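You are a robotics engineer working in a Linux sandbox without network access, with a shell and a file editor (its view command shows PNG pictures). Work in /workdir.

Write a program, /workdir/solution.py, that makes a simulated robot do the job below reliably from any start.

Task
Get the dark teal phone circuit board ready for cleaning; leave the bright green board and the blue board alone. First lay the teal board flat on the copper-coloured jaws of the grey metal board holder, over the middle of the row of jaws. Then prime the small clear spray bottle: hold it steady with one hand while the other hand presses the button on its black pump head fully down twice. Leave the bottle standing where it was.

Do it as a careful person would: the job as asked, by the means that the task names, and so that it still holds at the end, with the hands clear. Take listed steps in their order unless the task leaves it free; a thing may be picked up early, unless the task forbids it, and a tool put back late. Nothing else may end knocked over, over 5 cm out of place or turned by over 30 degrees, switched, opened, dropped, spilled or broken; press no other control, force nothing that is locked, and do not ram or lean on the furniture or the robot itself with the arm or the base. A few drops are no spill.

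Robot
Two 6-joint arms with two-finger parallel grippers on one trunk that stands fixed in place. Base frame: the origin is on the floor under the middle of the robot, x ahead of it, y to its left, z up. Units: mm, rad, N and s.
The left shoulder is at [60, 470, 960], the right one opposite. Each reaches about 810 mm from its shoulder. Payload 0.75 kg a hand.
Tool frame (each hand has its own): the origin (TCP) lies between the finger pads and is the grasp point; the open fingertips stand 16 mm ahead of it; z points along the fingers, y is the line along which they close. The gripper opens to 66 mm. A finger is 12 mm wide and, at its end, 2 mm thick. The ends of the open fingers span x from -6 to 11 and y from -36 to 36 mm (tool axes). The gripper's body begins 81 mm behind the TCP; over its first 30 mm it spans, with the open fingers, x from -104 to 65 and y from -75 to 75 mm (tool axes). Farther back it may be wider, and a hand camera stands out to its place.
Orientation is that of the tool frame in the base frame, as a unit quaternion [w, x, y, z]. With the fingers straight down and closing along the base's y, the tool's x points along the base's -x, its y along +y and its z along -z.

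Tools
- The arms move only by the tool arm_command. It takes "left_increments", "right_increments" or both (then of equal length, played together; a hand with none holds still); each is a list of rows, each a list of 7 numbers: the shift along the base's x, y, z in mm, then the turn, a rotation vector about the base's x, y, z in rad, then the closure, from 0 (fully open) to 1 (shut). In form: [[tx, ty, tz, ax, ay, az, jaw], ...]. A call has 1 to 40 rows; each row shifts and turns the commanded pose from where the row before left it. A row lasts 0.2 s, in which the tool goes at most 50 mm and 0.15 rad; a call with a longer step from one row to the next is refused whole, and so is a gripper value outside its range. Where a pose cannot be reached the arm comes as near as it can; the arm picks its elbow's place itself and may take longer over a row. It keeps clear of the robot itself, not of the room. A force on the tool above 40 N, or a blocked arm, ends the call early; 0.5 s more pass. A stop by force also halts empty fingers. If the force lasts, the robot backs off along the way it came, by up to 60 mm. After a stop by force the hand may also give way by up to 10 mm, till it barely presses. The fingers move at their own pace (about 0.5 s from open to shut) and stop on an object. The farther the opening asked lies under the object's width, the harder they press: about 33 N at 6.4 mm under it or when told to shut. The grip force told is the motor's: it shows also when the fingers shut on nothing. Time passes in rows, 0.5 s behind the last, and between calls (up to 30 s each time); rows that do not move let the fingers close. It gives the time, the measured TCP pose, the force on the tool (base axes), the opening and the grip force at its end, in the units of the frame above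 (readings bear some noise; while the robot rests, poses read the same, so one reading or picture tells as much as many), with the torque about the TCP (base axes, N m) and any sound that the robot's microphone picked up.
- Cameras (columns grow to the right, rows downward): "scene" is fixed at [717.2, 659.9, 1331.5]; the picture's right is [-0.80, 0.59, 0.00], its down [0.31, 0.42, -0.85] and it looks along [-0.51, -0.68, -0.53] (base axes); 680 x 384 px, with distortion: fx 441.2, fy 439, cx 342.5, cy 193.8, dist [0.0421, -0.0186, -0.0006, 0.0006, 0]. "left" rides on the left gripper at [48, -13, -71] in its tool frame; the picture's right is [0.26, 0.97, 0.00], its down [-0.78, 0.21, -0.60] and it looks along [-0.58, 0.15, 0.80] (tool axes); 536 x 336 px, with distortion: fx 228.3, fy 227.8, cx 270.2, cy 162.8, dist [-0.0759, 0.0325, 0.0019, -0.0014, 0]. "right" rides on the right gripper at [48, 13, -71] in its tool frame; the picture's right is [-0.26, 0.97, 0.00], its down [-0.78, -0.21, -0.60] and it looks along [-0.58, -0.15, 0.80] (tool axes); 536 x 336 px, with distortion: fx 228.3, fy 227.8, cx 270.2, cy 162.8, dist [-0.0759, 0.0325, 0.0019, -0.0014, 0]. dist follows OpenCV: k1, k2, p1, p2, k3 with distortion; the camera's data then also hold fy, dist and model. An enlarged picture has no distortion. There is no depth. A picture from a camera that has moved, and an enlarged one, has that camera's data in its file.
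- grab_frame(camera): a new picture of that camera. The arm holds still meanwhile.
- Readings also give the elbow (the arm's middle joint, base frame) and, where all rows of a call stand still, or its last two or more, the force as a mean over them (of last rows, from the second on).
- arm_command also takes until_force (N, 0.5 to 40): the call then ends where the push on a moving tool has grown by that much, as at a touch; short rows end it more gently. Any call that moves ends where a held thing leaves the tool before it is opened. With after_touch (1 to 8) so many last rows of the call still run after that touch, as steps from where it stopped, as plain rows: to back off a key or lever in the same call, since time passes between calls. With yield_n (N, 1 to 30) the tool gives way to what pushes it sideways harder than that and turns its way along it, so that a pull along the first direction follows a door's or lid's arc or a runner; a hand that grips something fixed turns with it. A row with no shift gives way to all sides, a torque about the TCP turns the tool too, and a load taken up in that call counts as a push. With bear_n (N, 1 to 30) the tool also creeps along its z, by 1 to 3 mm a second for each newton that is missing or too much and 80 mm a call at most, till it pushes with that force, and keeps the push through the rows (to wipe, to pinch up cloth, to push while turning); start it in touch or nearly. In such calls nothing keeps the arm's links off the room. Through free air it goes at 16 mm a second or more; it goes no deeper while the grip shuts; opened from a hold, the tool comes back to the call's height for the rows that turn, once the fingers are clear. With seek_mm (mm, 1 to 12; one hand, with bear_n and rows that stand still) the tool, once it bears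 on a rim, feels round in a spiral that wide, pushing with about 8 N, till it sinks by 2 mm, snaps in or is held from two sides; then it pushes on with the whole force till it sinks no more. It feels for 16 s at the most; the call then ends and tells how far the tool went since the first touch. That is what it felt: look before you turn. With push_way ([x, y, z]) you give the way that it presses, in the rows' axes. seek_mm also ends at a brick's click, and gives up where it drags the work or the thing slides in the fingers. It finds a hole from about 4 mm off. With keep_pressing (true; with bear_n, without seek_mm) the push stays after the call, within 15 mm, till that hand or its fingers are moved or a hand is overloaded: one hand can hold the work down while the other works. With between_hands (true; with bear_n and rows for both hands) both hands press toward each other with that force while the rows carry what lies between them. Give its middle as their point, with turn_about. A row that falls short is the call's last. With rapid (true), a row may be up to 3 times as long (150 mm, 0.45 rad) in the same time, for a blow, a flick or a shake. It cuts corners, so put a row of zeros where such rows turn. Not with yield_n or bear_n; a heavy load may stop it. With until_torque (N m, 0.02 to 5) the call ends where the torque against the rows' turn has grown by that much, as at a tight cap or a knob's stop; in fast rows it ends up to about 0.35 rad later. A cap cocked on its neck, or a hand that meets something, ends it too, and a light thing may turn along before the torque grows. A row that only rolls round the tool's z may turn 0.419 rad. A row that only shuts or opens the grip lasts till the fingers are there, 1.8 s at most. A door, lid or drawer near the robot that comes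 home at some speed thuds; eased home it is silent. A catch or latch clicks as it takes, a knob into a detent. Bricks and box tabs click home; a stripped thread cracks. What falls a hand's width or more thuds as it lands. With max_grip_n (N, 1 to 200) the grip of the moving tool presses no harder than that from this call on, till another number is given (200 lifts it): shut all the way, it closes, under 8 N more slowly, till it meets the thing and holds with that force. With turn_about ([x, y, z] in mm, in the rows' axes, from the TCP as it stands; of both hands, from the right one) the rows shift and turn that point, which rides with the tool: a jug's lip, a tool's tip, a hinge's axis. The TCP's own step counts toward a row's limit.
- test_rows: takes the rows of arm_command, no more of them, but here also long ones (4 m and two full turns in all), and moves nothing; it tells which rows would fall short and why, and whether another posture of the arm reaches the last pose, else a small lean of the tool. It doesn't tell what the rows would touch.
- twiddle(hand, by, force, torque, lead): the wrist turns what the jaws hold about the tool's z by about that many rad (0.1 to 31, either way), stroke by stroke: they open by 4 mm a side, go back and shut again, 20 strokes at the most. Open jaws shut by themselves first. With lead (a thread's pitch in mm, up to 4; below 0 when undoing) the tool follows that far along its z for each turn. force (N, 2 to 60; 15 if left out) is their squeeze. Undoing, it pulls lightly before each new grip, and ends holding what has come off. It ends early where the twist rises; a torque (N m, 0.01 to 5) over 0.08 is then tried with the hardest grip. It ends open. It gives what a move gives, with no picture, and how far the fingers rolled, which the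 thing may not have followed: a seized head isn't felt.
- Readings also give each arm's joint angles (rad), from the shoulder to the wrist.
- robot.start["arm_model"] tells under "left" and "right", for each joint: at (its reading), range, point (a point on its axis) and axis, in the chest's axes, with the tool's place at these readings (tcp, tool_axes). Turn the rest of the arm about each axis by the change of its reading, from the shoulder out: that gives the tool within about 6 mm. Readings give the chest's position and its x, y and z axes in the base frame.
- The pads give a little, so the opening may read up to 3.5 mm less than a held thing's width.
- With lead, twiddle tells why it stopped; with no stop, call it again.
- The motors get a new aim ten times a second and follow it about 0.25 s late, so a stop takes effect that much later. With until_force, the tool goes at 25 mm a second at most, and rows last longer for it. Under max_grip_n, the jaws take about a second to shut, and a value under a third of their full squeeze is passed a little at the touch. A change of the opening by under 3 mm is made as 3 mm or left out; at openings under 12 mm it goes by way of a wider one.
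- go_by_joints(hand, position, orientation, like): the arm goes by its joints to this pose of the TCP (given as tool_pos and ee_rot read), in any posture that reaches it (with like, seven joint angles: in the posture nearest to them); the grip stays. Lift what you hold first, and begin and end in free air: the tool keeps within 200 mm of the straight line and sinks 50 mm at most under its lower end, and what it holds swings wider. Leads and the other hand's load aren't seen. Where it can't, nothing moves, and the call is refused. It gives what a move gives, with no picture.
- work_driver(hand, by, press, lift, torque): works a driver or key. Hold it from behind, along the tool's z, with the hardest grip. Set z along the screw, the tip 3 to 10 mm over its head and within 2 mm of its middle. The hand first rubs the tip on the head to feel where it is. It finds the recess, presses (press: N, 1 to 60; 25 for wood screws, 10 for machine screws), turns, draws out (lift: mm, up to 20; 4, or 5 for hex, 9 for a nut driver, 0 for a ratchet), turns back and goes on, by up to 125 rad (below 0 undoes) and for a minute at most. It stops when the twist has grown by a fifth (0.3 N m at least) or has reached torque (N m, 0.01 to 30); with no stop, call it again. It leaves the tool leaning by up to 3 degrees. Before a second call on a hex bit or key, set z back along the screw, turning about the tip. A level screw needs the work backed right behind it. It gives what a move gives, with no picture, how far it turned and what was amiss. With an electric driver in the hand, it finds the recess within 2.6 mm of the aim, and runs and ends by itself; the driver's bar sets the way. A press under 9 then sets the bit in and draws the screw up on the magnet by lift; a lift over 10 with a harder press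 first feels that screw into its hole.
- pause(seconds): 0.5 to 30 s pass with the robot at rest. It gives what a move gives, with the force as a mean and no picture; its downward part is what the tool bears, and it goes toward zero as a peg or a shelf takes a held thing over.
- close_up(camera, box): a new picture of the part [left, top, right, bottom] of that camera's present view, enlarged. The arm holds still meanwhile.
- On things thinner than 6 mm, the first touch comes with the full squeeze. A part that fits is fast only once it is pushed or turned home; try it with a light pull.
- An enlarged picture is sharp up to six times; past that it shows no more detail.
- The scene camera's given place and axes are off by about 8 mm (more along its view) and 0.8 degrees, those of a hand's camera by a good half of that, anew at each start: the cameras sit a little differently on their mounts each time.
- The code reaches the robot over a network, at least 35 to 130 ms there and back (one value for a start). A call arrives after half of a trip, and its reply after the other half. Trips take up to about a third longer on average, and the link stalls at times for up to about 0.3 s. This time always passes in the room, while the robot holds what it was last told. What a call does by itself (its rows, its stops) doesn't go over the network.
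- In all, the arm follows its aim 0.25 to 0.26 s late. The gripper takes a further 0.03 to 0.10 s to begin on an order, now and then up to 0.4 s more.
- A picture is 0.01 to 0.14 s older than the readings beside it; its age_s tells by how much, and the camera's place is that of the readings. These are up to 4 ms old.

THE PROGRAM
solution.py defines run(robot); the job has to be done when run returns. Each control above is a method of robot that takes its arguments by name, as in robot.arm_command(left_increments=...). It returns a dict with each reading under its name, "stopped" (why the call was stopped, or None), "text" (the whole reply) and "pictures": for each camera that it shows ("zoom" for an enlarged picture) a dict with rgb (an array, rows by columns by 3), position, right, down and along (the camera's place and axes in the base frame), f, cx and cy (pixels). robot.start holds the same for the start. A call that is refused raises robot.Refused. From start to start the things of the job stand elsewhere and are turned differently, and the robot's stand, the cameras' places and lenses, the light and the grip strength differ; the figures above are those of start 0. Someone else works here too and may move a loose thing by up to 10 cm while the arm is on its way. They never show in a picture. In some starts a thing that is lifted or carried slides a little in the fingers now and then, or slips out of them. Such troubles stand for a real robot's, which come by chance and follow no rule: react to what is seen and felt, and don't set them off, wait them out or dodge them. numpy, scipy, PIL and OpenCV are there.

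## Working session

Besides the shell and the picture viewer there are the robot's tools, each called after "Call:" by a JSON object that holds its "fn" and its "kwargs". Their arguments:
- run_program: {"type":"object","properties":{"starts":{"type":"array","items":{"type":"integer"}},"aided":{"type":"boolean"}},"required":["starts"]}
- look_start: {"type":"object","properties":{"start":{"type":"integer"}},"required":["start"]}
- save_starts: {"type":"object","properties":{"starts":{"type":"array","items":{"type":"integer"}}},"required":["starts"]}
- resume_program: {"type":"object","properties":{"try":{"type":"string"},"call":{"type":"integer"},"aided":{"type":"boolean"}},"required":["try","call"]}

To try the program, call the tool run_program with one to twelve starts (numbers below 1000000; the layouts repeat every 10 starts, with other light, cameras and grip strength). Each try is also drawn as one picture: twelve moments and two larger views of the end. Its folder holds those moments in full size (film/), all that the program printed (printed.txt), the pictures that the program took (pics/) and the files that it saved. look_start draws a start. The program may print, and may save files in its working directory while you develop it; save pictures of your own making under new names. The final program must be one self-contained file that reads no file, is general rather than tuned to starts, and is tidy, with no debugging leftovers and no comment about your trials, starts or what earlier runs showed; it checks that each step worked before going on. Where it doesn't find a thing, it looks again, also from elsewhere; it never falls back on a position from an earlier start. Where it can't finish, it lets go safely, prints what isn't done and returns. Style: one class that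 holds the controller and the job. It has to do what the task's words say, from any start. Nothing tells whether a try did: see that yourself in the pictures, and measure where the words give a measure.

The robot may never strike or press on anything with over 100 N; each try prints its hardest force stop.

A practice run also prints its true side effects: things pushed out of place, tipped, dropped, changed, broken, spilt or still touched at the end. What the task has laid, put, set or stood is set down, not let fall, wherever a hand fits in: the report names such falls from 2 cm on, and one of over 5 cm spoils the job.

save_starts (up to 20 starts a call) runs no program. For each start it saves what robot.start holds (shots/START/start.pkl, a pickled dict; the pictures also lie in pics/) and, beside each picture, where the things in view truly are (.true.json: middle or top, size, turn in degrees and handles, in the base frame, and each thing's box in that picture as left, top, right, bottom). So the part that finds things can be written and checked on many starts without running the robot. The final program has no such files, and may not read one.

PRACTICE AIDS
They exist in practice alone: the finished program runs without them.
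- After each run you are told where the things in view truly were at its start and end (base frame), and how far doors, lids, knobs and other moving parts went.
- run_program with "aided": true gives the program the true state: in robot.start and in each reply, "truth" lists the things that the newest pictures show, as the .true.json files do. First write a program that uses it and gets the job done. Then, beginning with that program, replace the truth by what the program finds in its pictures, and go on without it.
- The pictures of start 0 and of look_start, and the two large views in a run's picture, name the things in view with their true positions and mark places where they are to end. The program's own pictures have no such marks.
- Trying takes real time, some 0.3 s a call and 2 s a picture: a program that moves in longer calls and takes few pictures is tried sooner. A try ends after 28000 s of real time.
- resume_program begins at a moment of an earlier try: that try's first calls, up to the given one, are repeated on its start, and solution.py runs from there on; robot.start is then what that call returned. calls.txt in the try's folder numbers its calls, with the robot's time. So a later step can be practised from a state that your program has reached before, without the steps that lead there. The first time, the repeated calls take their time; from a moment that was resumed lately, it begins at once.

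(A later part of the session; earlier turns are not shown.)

```bash
cd /workdir && cat build.sh && ./build.sh final && wc -l solution.py && sed -n 1,330p solution.py
```

```text
#!/bin/sh
cd /workdir
cat src/a_models.py src/b_vision.py src/c_arm.py src/d_job.py > core.py
if [ "$1" = final ]; then cp core.py solution.py; else cat core.py src/z_dev.py $2 > solution.py; fi
python3 -m py_compile solution.py && wc -l solution.py
1078 solution.py
1078 solution.py
"""Lay the teal circuit board on the holder's jaws, then prime the spray bottle.

Things are found by fitting wire models of them to the edges in a picture. The
scene camera gives their rough places. Each hand then measures them against its
own fingertips, which cancels the errors of the arm and of the camera's mount.
Poses are 4 x 4 matrices in the base frame; units are mm, rad and N.
"""
from contextlib import suppress
from itertools import product
from types import SimpleNamespace

import cv2
import numpy as np
from scipy import fft
from scipy.spatial.transform import Rotation

HANDS = ("left", "right")
UP = np.array([0.0, 0.0, 1.0])
BENCH_Z = 740.0                       # nominal; the fits measure it
BENCH_AREA = (200, 800, -560, 560)    # x and y limits of the part within reach

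# Fingers, in the tool frame.
TIP_X, TIP_Z, TIP_HALF_WIDTH, FULL_OPENING = 2.5, 16.0, 5.0, 66.0

# Teal board: origin under its middle, x along its length.
BOARD_FACE = 1.4
BOARD_PINCHES = [(1, 0, 50), (6, 0, 50), (-5, 0, 50), (-11, 0, 50), (-17, 0, 50),
                 (45, 7.9, 22), (-53, -16.5, 17)]      # x, y and width where its edges face each other
BOARD_OUTLINE = [(-59, -25), (12, -25), (14, -13), (30, -13), (32, -4), (57, -2), (59, 6),
                 (59, 19.2), (34, 18.5), (32, 25), (-24, 25), (-24, -17.8), (-46, -18.8),
                 (-48, -8), (-59, -8)]
BOARD_PARTS = [(-12.1, 18.1, 2, 22.2, 2.7), (-10.9, 16.9, 3.1, 20.9, 2.7),
               (19.5, 29.7, 4.1, 21.5, 2.5), (14.6, 29.4, -11.4, 1.5, 2.4),
               (13.6, 27.7, -17.8, -13, 0.8), (-22, -14.2, -4, 8, 2.6),
               (-56, -51.1, -19.8, -12, 2.1), (34, 44.9, 13.6, 18.5, 2.4),
               (33, 41.9, 8.1, 11.9, 2.3), (45.9, 57.9, 5, 13.1, 2.5)]
BOARD_HOLES = [(-20.1, 21.6), (54.3, 15.1)]
BOARD_BARE_SPOTS = [(-40, -22), (-33, -23), (-27, -21), (-21, -16), (-19, 15), (-14, -18),
                    (38, 0), (40, 4), (49, 1), (-55, -10), (-48, -22), (-21, -7)]

# Holder: origin on the bench under the middle of the row of jaws, x along the row.
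JAW_TOP = 23.6
HOLDER_BOXES = [(-68, 68, -67, 26, 0, 15), (-54, 32, -61, -35, 0, 20), (-86, -68, -9, 9, 0, 20),
                (21, 26, -26, 26, 0, 19), (26, 38, -26, 26, 0, JAW_TOP), (58, 68, -26, 26, 0, 22),
                (-26, -21, -26, 26, 0, 19), (-38, -26, -26, 26, 0, JAW_TOP), (-68, -58, -26, 26, 0, 22)]

# Bottle: upright cylinders (radius, bottom, top), origin under its middle.
BOTTLE_BODY, BOTTLE_SHOULDER = (19.0, 1.0, 83.0), (17.0, 83.0, 88.0)
PUMP_HEAD = [(12.6, 92.0, 107.0), (8.3, 107.0, 113.0), (6.8, 118.0, 132.0)]
BUTTON_TOP, BUTTON_TRAVEL = 132.0, 4.0


# ---------------------------------------------------------------- poses

def turn(vector):
    return cv2.Rodrigues(np.asarray(vector, float))[0]


def pose(axes=np.eye(3), place=(0, 0, 0)):
    matrix = np.eye(4)
    matrix[:3, :3], matrix[:3, 3] = axes, place
    return matrix


def shift(x=0.0, y=0.0, z=0.0):
    return pose(place=(x, y, z))


def apply(matrix, points):
    return np.asarray(points, float) @ matrix[:3, :3].T + matrix[:3, 3]


def step_between(a, b):
    """The shift and the rotation vector, in base axes, that take pose a to pose b."""
    return np.r_[b[:3, 3] - a[:3, 3], Rotation.from_matrix(b[:3, :3] @ a[:3, :3].T).as_rotvec()]


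def stepped(a, step):
    return pose(turn(step[3:]) @ a[:3, :3], a[:3, 3] + step[:3])


def gap_between(a, b):
    """Distance and angle between two poses."""
    step = step_between(a, b)
    return np.linalg.norm(step[:3]), np.linalg.norm(step[3:])


def tilt_of(matrix):
    return np.arccos(np.clip(matrix[2, 2], -1, 1))


def unturned(matrix):
    """The same place and tilt, with no turn about the thing's own axis."""
    return pose(turn(np.cross(UP, matrix[:3, 2])), matrix[:3, 3])


inverse = np.linalg.inv


# ---------------------------------------------------------------- wire models

def rectangle(x0, x1, y0, y1, z):
    return [(x0, y0, z), (x1, y0, z), (x1, y1, z), (x0, y1, z), (x0, y0, z)]


def circle(x, y, z, radius, sides=12):
    return [(x + radius * np.cos(a), y + radius * np.sin(a), z)
            for a in np.linspace(0, 2 * np.pi, sides + 1)]


def wire(lines, spacing=1.5):
    """Points along the polylines, with the direction of the line at each."""
    points, directions = [], []
    for line in lines:
        line = np.array(line, float)
        for a, b in zip(line[:-1], line[1:]):
            length = np.linalg.norm(b - a)
            count = max(1, round(length / spacing) - 1)
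            points.append(np.linspace(a, b, count + 2)[1:-1])
            directions.append(np.tile((b - a) / length, (count, 1)))
    return SimpleNamespace(points=np.vstack(points), directions=np.vstack(directions))


def joined(wires):
    return SimpleNamespace(points=np.vstack([w.points for w in wires]),
                           directions=np.vstack([w.directions for w in wires]))


def board_wire():
    outline = [(x, y, BOARD_FACE) for x, y in BOARD_OUTLINE + BOARD_OUTLINE[:1]]
    return wire([outline] + [rectangle(*part) for part in BOARD_PARTS]
                + [circle(x, y, BOARD_FACE, 2.1, 8) for x, y in BOARD_HOLES])


def holder_wire():
    plate = 13.8
    lines = [rectangle(-20, 20, 15.8, 23.1, 15.4), rectangle(-2.9, 2.9, -13.4, 13.4, 14.8),
             rectangle(37.7, 64.5, -61.4, -32.5, 14.3), rectangle(-14.6, -9, -59.3, -35.5, 16.6),
             rectangle(-53.8, -37.3, -55.9, -40.7, 19.5), [(-20, -13.6, plate), (20, -13.6, plate)],
             [(-66.5, -27, plate), (-66.5, -66.5, plate), (66.5, -66.5, plate), (66.5, -27, plate)]]
    for side in (-1, 1):
        lines.append(rectangle(58.3 * side, 68 * side, -25.6, 25.6, 21.4))
        lines += [[(x * side, y0, z), (x * side, y1, z)] for x, y0, y1, z in
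                  ((26.3, -25.5, 25.5, JAW_TOP), (21.4, -25.5, 25.5, 19),
                   (34.8, -15, -5, JAW_TOP), (34.8, 5, 15, JAW_TOP))]
        lines += [[(24 * side, y, JAW_TOP), (33 * side, y, JAW_TOP)] for y in (-25.5, 25.5)]
        lines += [circle(32.3 * side, y, JAW_TOP, 5.2) for y in (-19.6, 0, 19.6)]
        lines += [[(40 * side, y, plate), (56 * side, y, plate)] for y in (-13.6, 25.2)]
    return wire(lines)


def finger_rim(side, opening):
    """A finger's outline as its hand's camera sees it: outer edge, tip, inner edge."""
    rim = np.array([(12.3, 12.5, -9), (7.25, 1.75, 16), (7.4, 0.05, 16), (-2.4, -0.1, 15.65),
                    (-11.3, 2.35, -9)])
    return (rim + [0, opening / 2, 0]) * [1, side, 1]


def fingers_wire(opening):
    """Both fingers; the tips count most, since the long edges can slide along themselves."""
    rims = [finger_rim(side, opening) for side in (-1, 1)]
    return joined([wire(rims, 1.0), wire([rim[1:4] for rim in rims], 0.5)])


def finger_shape(side, opening):
    """The finger's outline, carried on past the edge of its camera's picture."""
    rim = finger_rim(side, opening)
    outer, inner = rim[0] + 1.6 * (rim[0] - rim[1]), rim[-1] + 1.6 * (rim[-1] - rim[-2])
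    return np.vstack([outer, rim, inner, (outer + inner) / 2 - [0, 0, 15]])


def pierces(eye, points, cylinder):
    """Whether the lines of sight through the points pass through an upright cylinder."""
    radius, bottom, top = cylinder
    rays = points - eye
    rise = np.where(abs(rays[:, 2]) < 1e-6, 1e-6, rays[:, 2])
    ends = np.sort([(bottom + 0.2 - eye[2]) / rise, (top - 0.2 - eye[2]) / rise], axis=0)
    nearest = np.clip(-(rays[:, :2] @ eye[:2]) / (rays[:, :2] ** 2).sum(1), *ends)
    return np.linalg.norm(eye[:2] + nearest[:, None] * rays[:, :2], axis=1) < radius - 0.2


def cylinder_rim(eye, cylinder, covers):
    """A cylinder's outline seen from the eye, less what overlaps the covering cylinders."""
    radius, bottom, top = cylinder
    facing = np.arctan2(eye[1], eye[0])
    spread = np.arccos(min(1.0, radius / np.hypot(eye[0], eye[1])))
    sides = [[(radius * np.cos(a), radius * np.sin(a), z) for z in (bottom, top)]
             for a in (facing - spread, facing + spread)]
    rings = [circle(0, 0, z, radius, round(6 * radius)) for z in (bottom, top)]
    rim = wire(sides + rings, 1.0 if radius < 15 else 2.5)
    shown = ~np.any([pierces(eye, rim.points, c) for c in [cylinder] + covers], axis=0)
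    return SimpleNamespace(points=rim.points[shown], directions=rim.directions[shown])


def bottle_wire(eye):
    return joined([cylinder_rim(eye, part, PUMP_HEAD) for part in PUMP_HEAD]
                  + [cylinder_rim(eye, BOTTLE_BODY, PUMP_HEAD + [BOTTLE_SHOULDER])])


def corners(x0, x1, y0, y1, z0, z1):
    return np.array([(x, y, z) for x in (x0, x1) for y in (y0, y1) for z in (z0, z1)], float)


WIRES = {"board": board_wire(), "holder": holder_wire()}
BOUNDS = {"board": (-59, 59, -25, 25, 0, 3), "holder": (-68, 68, -67, 26, 0, 24),
          "bottle": (-19, 19, -19, 19, 0, BUTTON_TOP)}


def wire_of(name, view, place):
    if name == "bottle":
        return bottle_wire(apply(inverse(place), view.pose[:3, 3]))
    return WIRES[name]


# ---------------------------------------------------------------- pictures

def camera_pose(picture):
    axes = np.array([picture["right"], picture["down"], picture["along"]], float).T
    return pose(Rotation.from_matrix(axes).as_matrix(), picture["position"])


def make_view(picture):
    rgb = np.asarray(picture["rgb"])
    return SimpleNamespace(
        rgb=rgb, pose=camera_pose(picture),
        tone=cv2.GaussianBlur(np.sqrt(rgb.astype(np.float32) + 4), (0, 0), 0.8),
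        clear=np.ones(rgb.shape[:2], np.uint8),
        focal=np.array([picture["f"], picture.get("fy", picture["f"])], float),
        centre=np.array([picture["cx"], picture["cy"]], float),
        distortion=np.array(picture.get("dist", np.zeros(5)), float))


def project(view, points):
    local = (np.asarray(points, float) - view.pose[:3, 3]) @ view.pose[:3, :3]
    depth = np.maximum(local[..., 2], 1e-3)
    x, y = local[..., 0] / depth, local[..., 1] / depth
    k1, k2, p1, p2, k3 = view.distortion
    r = np.minimum(x * x + y * y, 4)
    radial = 1 + r * (k1 + r * (k2 + r * k3))
    ideal = np.stack([x * radial + 2 * p1 * x * y + p2 * (r + 2 * x * x),
                      y * radial + p1 * (r + 2 * y * y) + 2 * p2 * x * y], -1)
    return np.clip(ideal * view.focal + view.centre, -3e4, 3e4)


def sample(image, pixels):
    pixels = np.atleast_2d(pixels[..., 0]).astype(np.float32), np.atleast_2d(pixels[..., 1]).astype(np.float32)
    return cv2.remap(image, *pixels, cv2.INTER_LINEAR, borderMode=cv2.BORDER_REPLICATE)


def in_sight(view, pixels):
    height, width = view.clear.shape
    u, v = np.moveaxis(np.round(pixels).astype(int), -1, 0)
    inside = (u > 2) & (u < width - 3) & (v > 2) & (v < height - 3)
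    return inside & (view.clear[v.clip(0, height - 1), u.clip(0, width - 1)] > 0)


def hide(view, polygon):
    """Rule out the part of the picture that a polygon in the room covers."""
    pixels = [np.round(project(view, polygon)).astype(np.int32)]
    cv2.fillPoly(view.clear, pixels, 0)
    cv2.polylines(view.clear, pixels, True, 0, max(3, round(view.focal[0] / 60)))


def pixels_per_mm(view, points):
    return view.focal[0] / np.linalg.norm(points.mean(0) - view.pose[:3, 3])


def match_edges(view, points, directions, reach):
    """For each model point: the edge found across its line, that line's normal, a weight."""
    pixels = project(view, points)
    along = project(view, points + 0.2 * directions) - pixels
    along /= np.linalg.norm(along, axis=1, keepdims=True) + 1e-9
    normals = np.c_[-along[:, 1], along[:, 0]]
    count = int(2 * reach) + 4
    offsets = 0.5 * np.arange(-count, count + 1)
    scan = pixels[:, None] + offsets[:, None] * normals[:, None]
    before, middle, after = (sample(view.tone, scan + k * along[:, None]) for k in (-1, 0, 1))
    profile = (before + middle + after) / 3
    slope = np.linalg.norm(profile[:, 2:] - profile[:, :-2], axis=2)
    crosswise = np.linalg.norm(after - before, axis=2)[:, 2:-2] / 2
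    low, peak, high, offsets = slope[:, :-2], slope[:, 1:-1], slope[:, 2:], offsets[2:-2]
    merit = np.sqrt(peak) * np.exp(-0.5 * (offsets / (0.7 * reach)) ** 2)
    merit *= (peak >= low) & (peak > high) & (crosswise < 0.6 * peak)
    best = np.arange(len(points)), merit.argmax(1)
    low, peak, high = low[best], peak[best], high[best]
    weights = np.clip((peak - 0.1) / 0.3, 0, 1) * (merit[best] > 0) * in_sight(view, pixels)
    found = offsets[best[1]] + 0.25 * (low - high) / np.minimum(low - 2 * peak + high, -1e-6)
    return pixels + np.where(weights > 0, found, 0)[:, None] * normals, normals, weights


def fit(view, model, place, spread, reaches=(5, 4, 3, 2, 1.5, 1, 1, 0.7, 0.7), prior=None):
    """Move the model onto the picture's edges.

    spread is how far the pose may lie from the prior (shift and turn, base axes);
    reaches are the distances in mm at which edges are sought, round by round.
    """
    prior = place if prior is None else prior
    stiffness = 1 / np.asarray(spread, float) ** 2
    for reach_mm in reaches:
        points = apply(place, model.points)
        scale = pixels_per_mm(view, points)
        reach = np.clip(reach_mm * scale, 1.5, 40)
        edges, normals, weights = match_edges(view, points, model.directions @ place[:3, :3].T, reach)
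        for _ in range(3):
            points = apply(place, model.points)
            pixels = project(view, points)
            misses = ((edges - pixels) * normals).sum(1)
            pull = np.stack([((project(view, points + 0.1 * axis) - pixels) * normals).sum(1) / 0.1
                             for axis in np.eye(3)], 1)
            jacobian = np.c_[pull, np.cross(points - place[:3, 3], pull)]
            noise = 0.35 * reach
            trust = weights / (1 + (misses / noise) ** 2) ** 2 / (2 * noise ** 2)
            place = stepped(place, np.linalg.solve(
                jacobian.T @ (jacobian * trust[:, None]) + np.diag(stiffness),
                jacobian.T @ (trust * misses) + stiffness * step_between(place, prior)))
    shown = in_sight(view, pixels)
    matched = (weights * (abs(misses) < max(0.8, 0.4 * scale))).sum()
    return SimpleNamespace(pose=place, shown=shown.mean(), match=matched / max(shown.sum(), 1),
                           rank=matched / (shown.sum() + 0.25 * len(shown)))


def edge_field(tone, blur):
    """Edge direction at each pixel, as a complex number with twice its angle."""
    slope = (cv2.Sobel(tone, cv2.CV_32F, 1, 0) + 1j * cv2.Sobel(tone, cv2.CV_32F, 0, 1)) / 8
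    field = (slope ** 2).sum(2) / ((abs(slope) ** 2).sum(2) + 0.3 ** 2)
    real, imaginary = (cv2.GaussianBlur(part, (0, 0), blur) for part in (field.real, field.imag))
    return real + 1j * imaginary


def ground_grid(area, level, cell):
```

```bash
cd /workdir && sed -n 330,700p solution.py
```

```text
def ground_grid(area, level, cell):
    x, y = np.meshgrid(np.arange(area[0], area[1], cell), np.arange(area[2], area[3], cell))
    return np.dstack([x, y, np.full(x.shape, float(level))])


def peaks(scores, count, radius):
    """Row and column of the highest scores that lie well apart."""
    scores = scores.copy()
    for _ in range(count):
        row, column = np.unravel_index(scores.argmax(), scores.shape)
        yield row, column
        scores[max(row - radius, 0):row + radius + 1, max(column - radius, 0):column + radius + 1] = -np.inf


def guess_flat(view, model, area, level, count):
    """Likely poses of a flat thing, by turning its wire over a top view of the bench."""
    cell, height = 2.0, model.points[:, 2].mean()
    fine = project(view, ground_grid(area, level + height, cell / 2))
    field = edge_field(cv2.GaussianBlur(sample(view.tone, fine), (0, 0), 0.7), 1.6)
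    field = (field * in_sight(view, fine))[::2, ::2]
    size = [fft.next_fast_len(n + 50) for n in field.shape]
    spectrum = fft.fft2(field, size)
    grid = ground_grid(area, level, cell)
    sight = grid.mean((0, 1)) - view.pose[:3, 3]
    best, best_yaw = np.full(field.shape, -np.inf), np.zeros(field.shape)
    for yaw in np.radians(np.arange(0, 360, 5)):
        points, directions = model.points @ turn(UP * yaw).T, model.directions @ turn(UP * yaw).T
        flat = points[:, :2] - np.outer(points[:, 2] - height, sight[:2] / sight[2])
        columns, rows = np.round(flat / cell).astype(int).T
        template = np.zeros(size, np.complex64)
        np.add.at(template, (rows, columns), (directions[:, 1] - 1j * directions[:, 0]) ** 2)
        scores = fft.ifft2(spectrum * fft.fft2(template).conj()).real[:best.shape[0], :best.shape[1]]
        best_yaw[scores > best] = yaw
        best = np.maximum(best, scores)
    return [pose(turn(UP * best_yaw[at]), grid[at]) for at in peaks(best, count, 3)]


def guess_bottle(view, area, level, count):
    """Likely places of the bottle: where a pump head would be dark and its outline on edges."""
    grid = ground_grid(area, level, 2.0 if area[1] - area[0] < 400 else 3.0)
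    eye = view.pose[:3, 3]
    blur = max(0.8, 0.8 * pixels_per_mm(view, grid[:, 0] + 110 * UP))
    field = edge_field(view.tone, blur)
    field = np.dstack([field.real, field.imag])
    light = cv2.GaussianBlur(view.tone.max(2), (0, 0), blur)
    scores = np.zeros(grid.shape[:2])
    for row in range(0, grid.shape[0], 40):
        for column in range(0, grid.shape[1], 40):
            tile = np.s_[row:row + 40, column:column + 40]
            places = grid[tile].reshape(-1, 1, 3)
            rim = bottle_wire(eye - places.mean((0, 1)))
            points = places + rim.points[::2]
            pixels = project(view, points)
            along = (project(view, points + 0.2 * rim.directions[::2]) - pixels) @ [1, 1j]
            edges = (sample(field, pixels) @ [1, 1j]) * (-1j * along / (abs(along) + 1e-9)).conj() ** 2
            inner = project(view, places + np.outer([95, 100, 105, 110, 121, 125, 129], UP))
            dark = np.clip((12 - sample(light, inner)) / 3, 0, 1) * in_sight(view, inner)
            score = (edges.real * in_sight(view, pixels)).mean(1) * dark.mean(1)
            scores[tile] = score.reshape(grid[tile].shape[:2])
    return [pose(place=grid[at]) for at in peaks(scores, count, 2)]


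def colours_at(view, points):
    pixels = project(view, points)
    return sample(view.rgb, pixels)[0][in_sight(view, pixels)].astype(float)


def is_teal(view, board):
    """False where the board's bare spots are plainly green or blue; glare tells nothing."""
    colours = colours_at(view, apply(board, [(x, y, BOARD_FACE) for x, y in BOARD_BARE_SPOTS]))
    coloured = colours[colours[:, 1:].max(1) > 1.5 * colours[:, 0] + 5]
    if len(coloured) < 3:
        return True
    red, green, blue = np.median(coloured, axis=0)
    return 0.35 * (green - red) < blue - red < 2.5 * (green - red)


def has_black_head(view, bottle):
    inside = np.vstack([circle(0, 0, z, 0.6 * radius) for radius, bottom, top in PUMP_HEAD
                        for z in np.linspace(bottom + 2, top - 2, 3)])
    colours = colours_at(view, apply(bottle, inside))
    black = (colours.max(1) < 115) & (np.ptp(colours, axis=1) < 24)
    return black.sum() > 0.75 * max(len(black), 20)


def guess_places(view, name, area, level, count):
    if name == "bottle":
        return guess_bottle(view, area, level, count)
    return guess_flat(view, WIRES[name], area, level, count)


def ranked_fits(view, name, guesses, spread):
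    """Fits begun from the most promising guesses, the one that explains most edges first."""
    rough = [fit(view, wire_of(name, view, g), g, spread, (6, 4, 3, 2)) for g in guesses]
    fits = []
    for first, guess in sorted(zip(rough, guesses), key=lambda pair: -pair[0].rank)[:5]:
        model = wire_of(name, view, first.pose)
        fits.append(fit(view, model, first.pose, spread, (3, 2, 1.5, 1, 1, 0.7, 0.7), guess))
    return sorted(fits, key=lambda found: -found.rank)


def box_around(view, points, margin):
    """The part of the view that shows the points, or None if they lie outside it."""
    pixels = project(view, points)
    low = np.maximum(pixels.min(0) - margin, 0)
    high = np.minimum(pixels.max(0) + margin, np.array(view.clear.shape[::-1]) - 1)
    return [int(n) for n in (*low, *high)] if (high - low).min() > 20 else None


# ---------------------------------------------------------------- arms

JOINTS = [0, 1, 3, 4, 5, 6]                    # the readings also list a joint that never moves
SLACK = np.array([3, 19, 5, 2, 2, 2]) / 1000   # how far friction makes each joint trail its aim
LEVER = np.array([1, 1, 1, 200, 200, 200])     # weighs a turn against a shift
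STAND_EDGE, STAND_TOP = 195.0, 850.0           # the robot's own stand
GRIPPER_BOXES = [(-108, -88, -24, 24, -127, -95), (-88, -30, -24, 24, -137, -103),
                 (-20, 20, -75, 75, -100, -72), (20, 65, -25, 25, -92, -71),
                 (-40, 40, -40, 40, -230, -80), (-28, 28, -60, 60, -72, -50)]
GRIPPER_HULL = np.vstack([np.mgrid[x0:x1:6j, y0:y1:7j, z0:z1:4j].reshape(3, -1).T
                          for x0, x1, y0, y1, z0, z1 in GRIPPER_BOXES])
FINGERS_DOWN = pose(np.diag([-1.0, 1.0, -1.0]))


def read_tool(readings, hand):
    return pose(Rotation.from_quat(np.roll(readings[hand + "_ee_rot"], -1)).as_matrix(),
                readings[hand + "_tool_pos"])


def distance_between(a, b):
    """One number for how far apart two tool poses are."""
    return np.linalg.norm(step_between(a, b) * LEVER)


def make_arm(start, hand):
    model, tool = start["arm_model"][hand], read_tool(start, hand)
    chest = pose(np.transpose(start["chest axes"]), start["chest position"])
    axes = np.array(model["axis"])[JOINTS] @ chest[:3, :3].T
    limits = np.array(model["range"])[JOINTS].T
    limits[0, 2] = max(limits[0, 2], 0.5)      # keeps the elbow from stretching out
    mount = inverse(tool) @ camera_pose(start["pictures"][hand])
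    return SimpleNamespace(
        points=apply(chest, model["point"])[JOINTS], axes=axes / np.linalg.norm(axes, axis=1)[:, None],
        zero=np.array(model["at"])[JOINTS], limits=limits, home=tool, tool=tool,
        angles=np.array(model["at"])[JOINTS], wind=np.zeros(6), closure=0.0,
        opening=start[hand + "_grip_width"], given_mount=mount, mount=mount, mount_match=0.0)


def forward(arm, angles):
    """The tool's pose, and how its shift and turn change with each joint."""
    carried, axes, points = np.eye(4), [], []
    for point, axis, change in zip(arm.points, arm.axes, angles - arm.zero):
        axes.append(carried[:3, :3] @ axis)
        points.append(apply(carried, point))
        spin = turn(axis * change)
        carried = carried @ pose(spin, point - spin @ point)
    tool = carried @ arm.home
    return tool, np.hstack([np.cross(axes, tool[:3, 3] - points), axes]).T


def room(arm, angles):
    """How far the joint that is nearest to its end is from it."""
    return min((angles - arm.limits[0]).min(), (arm.limits[1] - angles).min())


def solve(arm, goal, angles):
    """Joint angles near the given ones that put the tool at the goal, or None."""
    for _ in range(25):
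        tool, jacobian = forward(arm, angles)
        miss, jacobian = step_between(tool, goal) * LEVER, jacobian * LEVER[:, None]
        if np.linalg.norm(miss) < 0.05:
            return angles if room(arm, angles) > 0 else None
        step = np.linalg.solve(jacobian.T @ jacobian + 4 * np.eye(6), jacobian.T @ miss)
        angles = angles + step * min(1, 0.7 / abs(step).max())
    return None


def points_down(tool):
    return tool[2, 2] < -0.6


def heading(arm, place):
    """The direction in which a place lies from the arm's shoulder."""
    return np.arctan2(*(place[:2, 3] - arm.points[1, :2])[::-1])


def posture(arm, goal):
    """Joint angles for a pose, with the elbow up and the forearm not rolled over, or None."""
    bend = 1.2 if points_down(goal) else -0.5
    seed = np.array([heading(arm, goal) * arm.axes[0, 2], 0.5, 1.5, 0, bend, 0])
    twist = inverse(forward(arm, seed)[0]) @ goal
    seed[5] = np.arctan2(twist[1, 0], twist[0, 0]) * np.sign(arm.axes[5] @ arm.home[:3, 2])
    angles = solve(arm, goal, seed)
    return angles if angles is not None and abs(angles[3]) < 1.5 else None


def strain(arm, angles):
    """Grows as a joint nears its end or the arm stretches, where friction reads as a large force."""
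    if angles is None:
        return np.inf
    return max(0, 0.98 - angles[2]) + 3 * max(0, 0.2 - room(arm, angles))


def straight_path(arm, start, goal, angles, stride=20.0):
    """Joint angles along the straight way between two poses, easing in and out, or None."""
    step = step_between(start, goal)
    count = 2 + int(1.5 * distance_between(start, goal) / stride)
    path = []
    for share in np.linspace(0, 1, count + 1):
        angles = solve(arm, stepped(start, step * share ** 2 * (3 - 2 * share)), angles)
        if angles is None:
            return None
        path.append(angles)


def raised(arm, tool, level):
    """The tool's pose lifted to a level, and drawn in as far as the arm's reach calls for."""
    rise = max(0, level - tool[2, 3])
    poses = [shift(*turn(UP * heading(arm, tool)) @ [-pull, 0, rise]) @ tool for pull in (0, 20, 40, 60, 80)]
    return min(poses, key=lambda above: round(strain(arm, posture(arm, above)), 1))


def distance_to(points, place, boxes):
    """The least distance from the points to the boxes of a thing that stands at the place."""
    local = apply(inverse(place), points)
    return min(np.linalg.norm(local - np.clip(local, box[::2], box[1::2]), axis=1).min() for box in boxes)


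def body_clearance(tool, bottle):
    """The least distance from the gripper's body to the stand and the bottle."""
    hull = apply(tool, GRIPPER_HULL)
    return min(np.maximum(hull[:, 0] - STAND_EDGE, hull[:, 2] - STAND_TOP).min(),
               distance_to(hull, bottle, [BOUNDS["bottle"]]))


def finger_clearance(tool, openings, holder):
    """The least distance from the holder to the fingers at any of the openings."""
    shares = np.linspace(0, 1, 6)[:, None, None]
    rims = [finger_rim(side, opening) for side in (-1, 1) for opening in openings]
    edges = [rim[[1, 2, 3]] * (1 - shares) + rim[[0, 0, 4]] * shares for rim in rims]
    return distance_to(apply(tool, np.reshape(edges, (-1, 3))), holder, HOLDER_BOXES)


def leaning(yaw, lean, roll=0.0):
    """A tool pose with the fingertips at the origin, leaning along the direction of the yaw."""
    axes = turn(UP * yaw) @ turn([0, lean, 0]) @ turn(UP * roll)
    return pose(axes) @ FINGERS_DOWN @ shift(-TIP_X, 0, -TIP_Z)


def board_grip(yaw, lean):
    """The tool's pose on the board: at its long edges, the fingertips level with its underside."""
    return shift(z=TIP_HALF_WIDTH * abs(np.sin(lean))) @ leaning(yaw, lean)


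def backed(tool, distance):
    return tool @ shift(z=-distance)


def lookout(tool):
    """A pose from which the hand's camera has a good view of what the tool would touch."""
    return tool @ shift(20 if points_down(tool) else -25, 0, -100)


# ---------------------------------------------------------------- the job

TRAVEL_Z = BENCH_Z + 215      # a tool this high clears everything that the job uses
LIFT = 17.0                   # how high the board is carried above what lies under it
PINCH_DEPTH = 2.5             # how far below the board's underside the fingertips are aimed
LINE_UP = 165.0               # how far from the holder's middle the board is turned into line
BEARING = 12.0                # an upward force beyond what friction alone reads as
BOARD_SQUEEZE, BOTTLE_SQUEEZE = 20.0, 10.0
HOLD_HEIGHT, HOLD_LEAN = 73.0, np.radians(75)
PRESSES, PRESS_STEP, STEPS_PAST_CLICK, PRESS_LIMIT = 2, 4.0, 5, 32.0

LEAST_MATCH = {"board": 0.55, "holder": 0.4, "bottle": 0.45}
NEARBY = {"board": (170, (-16, 0, 16)), "holder": (170, (-16, 0, 16)),
          "bottle": (60, range(-24, 25, 3))}      # how far to each side and at what heights to seek
SPREAD = {"scene": [20, 20, 6, 0.015, 0.015, 0.2],
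          "left": [15, 15, 15, 0.07, 0.07, 0.2], "right": [15, 15, 15, 0.07, 0.07, 0.2]}
SHIFTS = [np.eye(4)] + [pose(place=sign * step) for sign in (-1, 1) for step in 7 * np.eye(3)]
TURNS = [pose(turn(sign * step)) for sign in (-1, 1) for step in 0.13 * np.eye(3)]
TILTS = [shift(z=100) @ pose(turn(axis)) @ shift(z=-100) for axis in circle(0, 0, 0, 0.13, 8)[1:]]
NUDGES = {"board": SHIFTS + TURNS, "holder": SHIFTS + TURNS, "bottle": SHIFTS + TILTS}


class Job:
    """The controller of both arms, and the job that they do."""

    def __init__(self, robot):
        self.robot = robot
        self.troubles = (RuntimeError, robot.Refused)
        self.arms = {hand: make_arm(robot.start, hand) for hand in HANDS}
        self.cameras = {name: make_view(picture) for name, picture in robot.start["pictures"].items()}
        self.places = {}      # the latest pose of each thing whose place is known
        self.load = None      # while the board is held: by which hand, how, and where it came from
        self.side = 0         # -1, 0 or 1: each new attempt looks and leans from another side
        self.clicks = self.presses = 0

    # ------------------------------------------------------------ moving

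    def call(self, control, **arguments):
        reply = getattr(self.robot, control)(**arguments)
        self.clicks += "click" in reply["text"]
        for hand, arm in self.arms.items():
            arm.tool, arm.opening = read_tool(reply, hand), reply[hand + "_grip_width"]
            arm.angles = np.array(reply[hand + "_joint angles"])[JOINTS]
        if reply["stopped"]:
            raise RuntimeError(f"a move was stopped: {reply['stopped']}")
        return reply

    def play(self, hand, steps, **options):
        rows = [[*map(float, step), self.arms[hand].closure] for step in steps]
        for first in range(0, len(rows), 40):
            reply = self.call("arm_command", **{hand + "_increments": rows[first:first + 40]}, **options)
        return reply

    def follow(self, hand, path):
        """Go along a path of joint angles, leading each joint by what friction holds it back."""
        arm = self.arms[hand]
        wind, arm.wind = arm.wind, np.zeros(6)      # a stop leaves no lead
        aim, steps = forward(arm, path[0] + SLACK * wind)[0], []
        for before, after in zip(path, path[1:]):
            wind = np.clip(wind + (after - before) / 0.001, -1, 1)
            last, aim = aim, forward(arm, after + SLACK * wind)[0]
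            parts = 1 + int(max(np.divide(gap_between(last, aim), (45, 0.14))))
            steps += [step_between(last, aim) / parts] * parts
        reply = self.play(hand, steps + [np.zeros(6)])
        arm.wind = wind
        return reply

    def move(self, hand, goal, tolerance=3.0, rounds=3):
        """Go straight to the goal, and make up for what the arm falls short, unless it has landed."""
        arm = self.arms[hand]
        for _ in range(rounds):
            if distance_between(arm.tool, goal) < tolerance:
                break
            path = straight_path(arm, arm.tool, goal, arm.angles)
            if path is None:
                raise RuntimeError(f"the {hand} hand cannot reach {goal[:3, 3].round()}")
            if self.follow(hand, path)[hand + "_contact_force"][2] > BEARING:
                break

    def travel(self, hand, goal):
        """Go to the goal over the top of everything, unless it is close by."""
        arm = self.arms[hand]
        distance, angle = gap_between(arm.tool, goal)
        if distance > 110 or angle > 0.6:
            self.move(hand, raised(arm, arm.tool, TRAVEL_Z), 25)
            above = raised(arm, goal, TRAVEL_Z)
            angles = posture(arm, above)
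            if angles is None:
                raise RuntimeError(f"the {hand} hand cannot reach {goal[:3, 3].round()}")
            wind = np.clip((angles - arm.angles) / 0.03, -1, 1)
            quaternion = np.roll(Rotation.from_matrix(above[:3, :3]).as_quat(), 1)
            try:
                self.call("go_by_joints", hand=hand, position=above[:3, 3].tolist(),
                          orientation=quaternion.tolist(), like=np.insert(angles, 2, 0).tolist())
                arm.wind = wind
            except self.robot.Refused:
                self.move(hand, above, 25)
        self.move(hand, goal, 10)

    def park(self):
        """Take the hands back to where they began, the upper one first."""
        for hand in self.upper_first():
            self.travel(hand, self.arms[hand].home)

    def upper_first(self):
        return sorted(HANDS, key=lambda hand: -self.arms[hand].tool[2, 3])

    def grip(self, hand, opening, force=200):
```

```bash
cd /workdir && sed -n 700,1080p solution.py
```

```text
    def grip(self, hand, opening, force=200):
        self.arms[hand].closure = 1 - opening / FULL_OPENING
        self.play(hand, np.zeros((3, 6)), max_grip_n=force)

    def holds(self, hand, width):
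        return -6 < self.arms[hand].opening - width < 4

    # ------------------------------------------------------------ looking

    def look(self, camera, points=None):
        """A new picture, enlarged around the points if any are given, with the fingers ruled out."""
        arm, whole = self.arms.get(camera), self.cameras[camera]
        if arm:
            whole.pose = arm.tool @ arm.mount
        box = None if points is None else box_around(whole, points, 12)
        if box:
            view = make_view(self.robot.close_up(camera=camera, box=box)["pictures"]["zoom"])
        else:
            view = make_view(self.robot.grab_frame(camera=camera)["pictures"][camera])
        if arm:
            arm.tool = view.pose @ inverse(arm.given_mount)
            view.pose = arm.tool @ arm.mount
            for side in (-1, 1):
                hide(view, apply(arm.tool, finger_shape(side, arm.opening)))
        return view

    def calibrate(self, hand):
        """Find where the hand's camera truly sits, from its picture of the open fingers."""
        arm = self.arms[hand]
        if arm.closure or arm.mount_match > 0.9:
            return
        view = self.look(hand, apply(arm.tool, corners(-14, 22, -50, 50, 2, TIP_Z)))
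        view.pose, view.clear = arm.given_mount, np.ones_like(view.clear)
        fingers, across, along = fingers_wire(arm.opening), range(-12, 13, 4), range(-18, 19, 6)
        found = max((fit(view, fingers, shift(*offset), [7, 7, 7, 0.006, 0.006, 0.006],
                         (4, 3, 2, 1.5, 1, 0.7, 0.5, 0.5), np.eye(4))
                     for offset in product(across, across, along)), key=lambda found: found.rank)
        if found.match > arm.mount_match:
            arm.mount, arm.mount_match = inverse(found.pose) @ arm.given_mount, found.match

    def view_of(self, camera, name, place=None):
        view = self.look(camera, None if place is None else apply(place, corners(*BOUNDS[name])))
        if name == "holder" and "board" in self.places:
            hide(view, apply(self.places["board"], [(x, y, BOARD_FACE) for x, y in BOARD_OUTLINE]))
        return view

    def measure(self, camera, name, place):
        """The thing's pose, from an enlarged picture of where it is expected, or None."""
        view = self.view_of(camera, name, place)
        found = ranked_fits(view, name, [place @ nudge for nudge in NUDGES[name]], SPREAD[camera])[0]
        if found.match < LEAST_MATCH[name] or found.shown < 0.2:
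            return None
        if name == "bottle":
            return unturned(found.pose) if has_black_head(view, found.pose) else None
        return found.pose if name == "holder" or is_teal(view, found.pose) else None

    def search(self, camera, name, area, levels, hints=()):
        """The thing's pose, from a whole picture and enlargements of the likely places, or None."""
        view = self.view_of(camera, name)
        count = 8 if len(levels) <= 3 else 3
        guesses = [guess for level in levels for guess in guess_places(view, name, area, level, count)]
        tried = []
        for found in ranked_fits(view, name, [*hints, *guesses], SPREAD[camera]):
            if found.rank > 0.2 and all(gap_between(found.pose, other)[0] > 15 for other in tried):
                tried.append(found.pose)
                place = self.measure(camera, name, found.pose)
                if place is not None:
                    return place
        return None

    def viewpoints(self):
        """Cameras to search the bench with, one after another, each brought into place."""
        self.park()
        yield "scene"
        for hand, arm in self.arms.items():
            outward = np.sign(arm.points[1, 1])
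            for x, y in ((290, 330), (400, 150)):
                self.travel(hand, shift(x, y * outward, BENCH_Z + 250) @ FINGERS_DOWN)
                yield hand
            self.park()

    def survey(self, name):
        """Find a thing anywhere on the bench, unless its place is known."""
        if name in self.places:
            return
        for camera in self.viewpoints():
            levels = (BENCH_Z,) if camera == "scene" else BENCH_Z + np.array([-15, 0, 15])
            place = self.search(camera, name, BENCH_AREA, levels)
            if place is not None:
                sight = place[:3, 3] - self.cameras[camera].pose[:3, 3]
                sunk = max(0, BENCH_Z - place[2, 3])      # distance is what one picture tells least well
                self.places[name] = pose(place=sight * sunk / sight[2]) @ place
                return
        raise RuntimeError(f"the {name} is nowhere to be seen")

    def track(self, hand, name, expected=True):
        """Measure a thing anew with a hand's camera; gives how far it is from where it was taken to be."""
        self.calibrate(hand)
        before = self.places.pop(name)
        place = self.measure(hand, name, before) if expected else None
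        if place is not None and name == "bottle":      # close by, its tilt is seen less well than its head
            place = pose(place=apply(place - before, 120 * UP)) @ before
        if place is None:
            (x, y, z), (reach, heights) = before[:3, 3], NEARBY[name]
            area = (x - reach, x + reach, y - reach, y + reach)
            place = self.search(hand, name, area, z + np.array(heights), [before])
        if place is None:
            raise RuntimeError(f"the {name} is not where it was seen")
        self.places[name] = place
        return gap_between(before, place)[0]

    def visit(self, hand, name, grip):
        self.travel(hand, lookout(self.places[name] @ grip) @ shift(y=40 * self.side))
        self.track(hand, name, expected=False)

    def approach(self, hand, name, grip, distances, precision=1.0):
        """Come up to a grip on the thing in stages, measuring it anew at each."""
        def goal(distance):
            return backed(self.places[name] @ grip, distance)

        self.travel(hand, goal(distances[0]))
        for distance in distances:
            tolerance = precision + 0.08 * distance
            for _ in range(4):
                self.move(hand, goal(distance), tolerance)
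                if self.track(hand, name) > 8 + 0.4 * distance:
                    raise RuntimeError(f"the {name} has moved")
                if distance_between(self.arms[hand].tool, goal(distance)) < 2.5 * tolerance:
                    break
            else:
                raise RuntimeError(f"the {hand} hand cannot get to the {name}")

    # ------------------------------------------------------------ the board

    def plan_board(self):
        """Choose the hand, its lean on the board and which way round the board will lie."""
        board, holder, bottle = (self.places[name] for name in ("board", "holder", "bottle"))
        plans = []
        for hand, yaw, lean, end in product(HANDS, (0, np.pi), np.radians(range(-45, 46, 5)), (0, np.pi)):
            arm, grip, seat = self.arms[hand], board_grip(yaw, lean), pose(turn(UP * end), UP * JAW_TOP)
            tools = [board @ grip, holder @ seat @ grip]
            postures = [posture(arm, tool) for tool in tools]
            cost = sum(strain(arm, angles) for angles in postures)
            if cost < np.inf:
                cost += 0.5 * max(strain(arm, posture(arm, lookout(tool))) for tool in tools)
                cost += 0.02 * max(0, 25 - min(body_clearance(tool, bottle) for tool in tools))
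                cost += abs(lean - 0.2 * self.side) + 0.05 * abs(postures[1][5] - postures[0][5])
                plans.append(SimpleNamespace(cost=cost, hand=hand, grip=grip, seat=seat, tools=tools,
                                             angles=postures[0]))
        for plan in sorted(plans, key=lambda plan: plan.cost):
            if straight_path(self.arms[plan.hand], *plan.tools, plan.angles, 60) is not None:
                return plan
        raise RuntimeError("no hand can take the board to the holder")

    def plan_pinch(self, grip):
        """Where to take the board, its width there, and how wide to open so as to miss the holder.

        On a board that slopes from edge to edge, the upper finger is sent deeper,
        since the lower one may land on the bench early.
        """
        board, holder = self.places["board"], self.places["holder"]
        slope = board[:3, 1] @ holder[:3, 2]
        roll = np.sign(slope) * np.clip(abs(slope) - 0.05, 0, 0.08)
        choices = []
        for (x, y, width), margin in product(BOARD_PINCHES, (16, 11, 7)):
            pinch = pose(turn([-roll, 0, 0]), (x, y, -abs(roll) * width / 2)) @ grip
            gap = finger_clearance(board @ shift(z=-PINCH_DEPTH) @ pinch, (width, width + margin), holder)
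            merit = min(gap, 5) - 0.05 * abs(x - 10 * self.side) + 0.05 * margin
            choices.append((merit, pinch, width, width + margin))
        return max(choices, key=lambda choice: choice[0])[1:]

    def pick_board(self, plan):
        hand = plan.hand
        self.approach(hand, "board", plan.grip, (50,))
        grip, width, opening = self.plan_pinch(plan.grip)
        self.approach(hand, "board", grip, (20,))
        if opening < FULL_OPENING:
            self.grip(hand, opening)
        self.approach(hand, "board", grip, (7,))
        self.move(hand, self.places["board"] @ shift(z=-PINCH_DEPTH) @ grip, 0, 2)
        self.grip(hand, 0, BOARD_SQUEEZE)
        self.load = SimpleNamespace(hand=hand, width=width, opening=opening, pose=inverse(grip),
                                    origin=self.places["board"])
        self.carry_to(shift(z=LIFT) @ self.load.origin, 5)
        self.check_load()

    def check_load(self):
        """Measure how the board sits in the fingers."""
        arm = self.arms[self.load.hand]
        place = self.measure(self.load.hand, "board", arm.tool @ self.load.pose)
        if place is None or abs(apply(inverse(place) @ arm.tool, (TIP_X, 0, TIP_Z))[2]) > 10:
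            raise RuntimeError("the board is not in the fingers")
        self.places["board"], self.load.pose = place, inverse(arm.tool) @ place

    def carry_to(self, place, tolerance, rounds=3):
        if not self.holds(self.load.hand, self.load.width):
            raise RuntimeError("the board is not between the fingers")
        self.move(self.load.hand, place @ inverse(self.load.pose), tolerance, rounds)

    def put_board(self, plan):
        """Line the board up with the row of jaws, bring it in along the row and set it down."""
        def over(height, along=0.0):
            return self.places["holder"] @ shift(along, 0, height) @ plan.seat

        arm = self.arms[plan.hand]
        along = apply(inverse(self.places["holder"]), self.places["board"][:3, 3])[0]
        if abs(along) > LINE_UP - 15:
            self.carry_to(over(LIFT - JAW_TOP, LINE_UP * np.sign(along)), 8, 1)
        here = arm.tool @ self.load.pose
        self.carry_to(shift(z=max(0, (over(LIFT) - here)[2, 3])) @ here, 5, 2)
        self.carry_to(over(LIFT), 5, 2)
        self.check_load()
        if self.track(plan.hand, "holder") > 15:
            raise RuntimeError("the holder has moved")
        self.carry_to(over(7), 2.5)
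        self.check_load()
        self.carry_to(over(0.5), 1.5, 2)
        self.grip(plan.hand, self.load.opening)
        self.load, self.places["board"] = None, over(0)
        self.let_go()

    def board_lies_well(self, plan):
        """Look at the holder and, from the same place, at the board on it."""
        self.visit(plan.hand, "holder", plan.seat @ plan.grip)
        if gap_between(self.places["board"], self.places["holder"])[0] > 70:
            return False
        self.track(plan.hand, "board")
        seat = inverse(self.places["holder"]) @ self.places["board"]
        return (np.hypot(*seat[:2, 3]) < 8 and abs(seat[2, 3] - JAW_TOP) < 6
                and tilt_of(seat) < 0.07 and abs(seat[1, 0]) < 0.2)

    def find_board(self):
        """Measure the board with the hand that would carry it, and give the plan for that."""
        for name in ("bottle", "board", "holder"):
            self.survey(name)
        plan = self.plan_board()
        self.visit(plan.hand, "board", plan.grip)
        return self.plan_board()

    def check_board(self):
        if not self.board_lies_well(self.find_board()):
            raise RuntimeError("the board does not lie flat on the middle of the jaws")

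    def lay_board(self):
        """Lay the board on the jaws, unless it lies there."""
        plan = self.find_board()
        if not self.board_lies_well(plan):
            self.approach(plan.hand, "holder", plan.seat @ plan.grip, (45,))
            self.pick_board(plan)
            self.put_board(plan)
            self.check_board()

    # ------------------------------------------------------------ the bottle

    def plan_bottle(self):
        """The nearer hand presses from above, rolled clear of the other, which holds from the side."""
        bottle = self.places["bottle"]
        presser, helper = sorted(HANDS, key=lambda hand: np.linalg.norm(
            self.arms[hand].points[1] - bottle[:3, 3]))
        hold = shift(z=HOLD_HEIGHT) @ leaning(heading(self.arms[helper], bottle), -HOLD_LEAN) @ shift(z=TIP_Z)
        arm, costs = self.arms[presser], []
        for lean, roll in product(np.radians(range(0, 31, 3)), np.radians(range(-120, 121, 15))):
            press = shift(z=BUTTON_TOP) @ leaning(heading(arm, bottle), -lean, roll)
            gap = distance_to(apply(hold, GRIPPER_HULL), press, GRIPPER_BOXES)
            costs.append((lean + strain(arm, posture(arm, bottle @ press)) - 0.005 * gap, press))
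        press = min(costs, key=lambda pair: pair[0])[1]
        return SimpleNamespace(presser=presser, helper=helper, press=press, hold=hold)

    def hold_bottle(self, plan):
        as_the_presser_sees_it = self.places["bottle"]
        self.visit(plan.helper, "bottle", plan.hold)
        self.approach(plan.helper, "bottle", plan.hold, (70, 35, 0), 2.0)
        self.grip(plan.helper, 0, BOTTLE_SQUEEZE)
        self.places["bottle"] = as_the_presser_sees_it

    def press_button(self, plan):
        """Bear down step by step, on past the pump's click to its stop, and let it come up again.

        The shoulder and elbow make the force; the wrist keeps the fingertips over the button.
        """
        if not self.holds(plan.helper, 2 * BOTTLE_BODY[0]):
            raise RuntimeError("the bottle is not held")
        hand, arm = plan.presser, self.arms[plan.presser]
        top, clicks = self.places["bottle"] @ plan.press, self.clicks
        try:
            self.move(hand, shift(z=3) @ top, 2, 2)
            aim, way_back = arm.angles, straight_path(arm, arm.tool, backed(top, 12), arm.angles)
            if way_back is None:
                raise RuntimeError("the pressing hand is at the end of its reach")
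            past_click = 0
            for _ in range(20):
                past_click += self.clicks > clicks
                jacobian, miss = forward(arm, arm.angles)[1], step_between(arm.tool, top)
                change = np.linalg.solve(jacobian, [0, 0, -PRESS_STEP, 0, 0, 0]) * [1, 1, 1, 0, 0, 0]
                change[3:5] = np.linalg.solve(jacobian[:2, 3:5], miss[:2])
                force = self.follow(hand, [aim, aim + change / 2, aim + change])[hand + "_contact_force"]
                aim = aim + change
                if (past_click == STEPS_PAST_CLICK or force[2] > PRESS_LIMIT
                        or (top - arm.tool)[2, 3] > 3 * BUTTON_TRAVEL):
                    break
        finally:
            self.presses += self.clicks > clicks
        self.follow(hand, np.vstack([np.linspace(aim, way_back[0], 4)[:-1], way_back]))
        if self.clicks == clicks:
            raise RuntimeError("the button did not click home")

    def prime_bottle(self):
        """Hold the bottle, make the presses that are still due, and see that it is left standing."""
        self.survey("bottle")
        plan, bottle = self.plan_bottle(), self.places["bottle"]
        for hand, tool in ((plan.helper, backed(bottle @ plan.hold, 130)),
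                           (plan.presser, backed(bottle @ plan.press, 90))):
            self.travel(hand, raised(self.arms[hand], tool, TRAVEL_Z))
        self.track(plan.presser, "bottle", expected=False)
        if self.presses < PRESSES:
            plan = self.plan_bottle()
            self.hold_bottle(plan)
            self.grip(plan.presser, 0)
            self.approach(plan.presser, "bottle", plan.press, (50, 25))
            while self.presses < PRESSES:
                self.approach(plan.presser, "bottle", plan.press, (12,))
                self.press_button(plan)
            self.let_go()
            self.track(plan.presser, "bottle")
        self.travel(plan.presser, self.arms[plan.presser].home)

    # ------------------------------------------------------------ the whole job

    def put_back(self):
        """Set the board down where it came from; if it has slipped, note where to look for it."""
        load, arm = self.load, self.arms[self.load.hand]
        with suppress(*self.troubles):
            height = max(0, (arm.tool @ load.pose - load.origin)[2, 3])
            self.carry_to(shift(z=height) @ load.origin, 5)
            self.carry_to(shift(z=1) @ load.origin, 2, 2)
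        here = arm.tool @ load.pose
        self.load, self.places["board"] = None, shift(z=BENCH_Z + JAW_TOP / 2 - here[2, 3]) @ here
        self.grip(load.hand, load.opening)

    def let_go(self):
        """Put down what is held, draw the hands back and open them."""
        if self.load:
            with suppress(*self.troubles):
                self.put_back()
        for hand in self.upper_first():
            arm = self.arms[hand]
            with suppress(*self.troubles):
                if arm.closure == 1 and arm.opening > 10:
                    self.grip(hand, FULL_OPENING)
                if arm.tool[2, 3] < TRAVEL_Z - 30:
                    self.move(hand, backed(arm.tool, 40 if points_down(arm.tool) else 120), 15, 2)
                if arm.closure:
                    self.grip(hand, FULL_OPENING)

    def attempt(self, step, tries):
        for number in range(tries):
            self.side = (0, 1, -1)[number % 3]
            try:
                step()
                return True
            except self.troubles as trouble:
                print(f"Letting go, since {trouble}.")
                self.let_go()
        return False

    def run(self):
        if not self.attempt(self.lay_board, 10):
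            print("Not done: the teal board is not on the holder, and the bottle is not primed.")
        elif not self.attempt(self.prime_bottle, 6):
            print(f"Not done: the bottle had {self.presses} of {PRESSES} presses and may not stand as it did.")
        elif not (self.attempt(self.check_board, 3) or self.attempt(self.lay_board, 4)):
            print("Not done: the teal board no longer lies on the holder.")
        else:
            print("Done: the teal board lies on the holder and the bottle is primed.")
        self.attempt(self.park, 2)


def run(robot):
    Job(robot).run()
```

```bash
cd /workdir && python3 - <<'E'
import ast,re,collections
src=open('solution.py').read()
t=ast.parse(src)
defs=[]
for n in t.body:
    if isinstance(n,(ast.FunctionDef,ast.ClassDef)): defs.append(n.name)
    if isinstance(n,ast.ClassDef):
        defs+= [m.name for m in n.body if isinstance(m,ast.FunctionDef)]
    if isinstance(n,ast.Assign):
        for tg in n.targets:
            defs+=[x.id for x in ast.walk(tg) if isinstance(x,ast.Name)]
    if isinstance(n,(ast.Import,ast.ImportFrom)):
        defs+=[(a.asname or a.name) for a in n.names]
for d in defs:
    c=len(re.findall(r'\b'+d+r'\b',src))
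    if c<2: print('unused',d)
print('max len',max(len(l) for l in src.splitlines()))
print([ (i+1,len(l)) for i,l in enumerate(src.splitlines()) if len(l)>110])
# unused locals
for f in ast.walk(t):
    if isinstance(f,ast.FunctionDef):
        st={x.id for x in ast.walk(f) if isinstance(x,ast.Name) and isinstance(x.ctx,ast.Store)}|{a.arg for a in f.args.args}
        ld={x.id for x in ast.walk(f) if isinstance(x,ast.Name) and isinstance(x.ctx,ast.Load)}
        u=st-ld-{'_','self'}
        if u: print(f.name,u)
print(re.findall(r'open\(|pickle|imwrite|truth|np\.load|import os',src))
E
python3 -m pyflakes solution.py 2>&1 | head; cp solution.py old/final_candidate_1.py
```

```text
unused __init__
max len 111
[(246, 111), (1069, 111)]
[]
python3.13: No module named pyflakes
```

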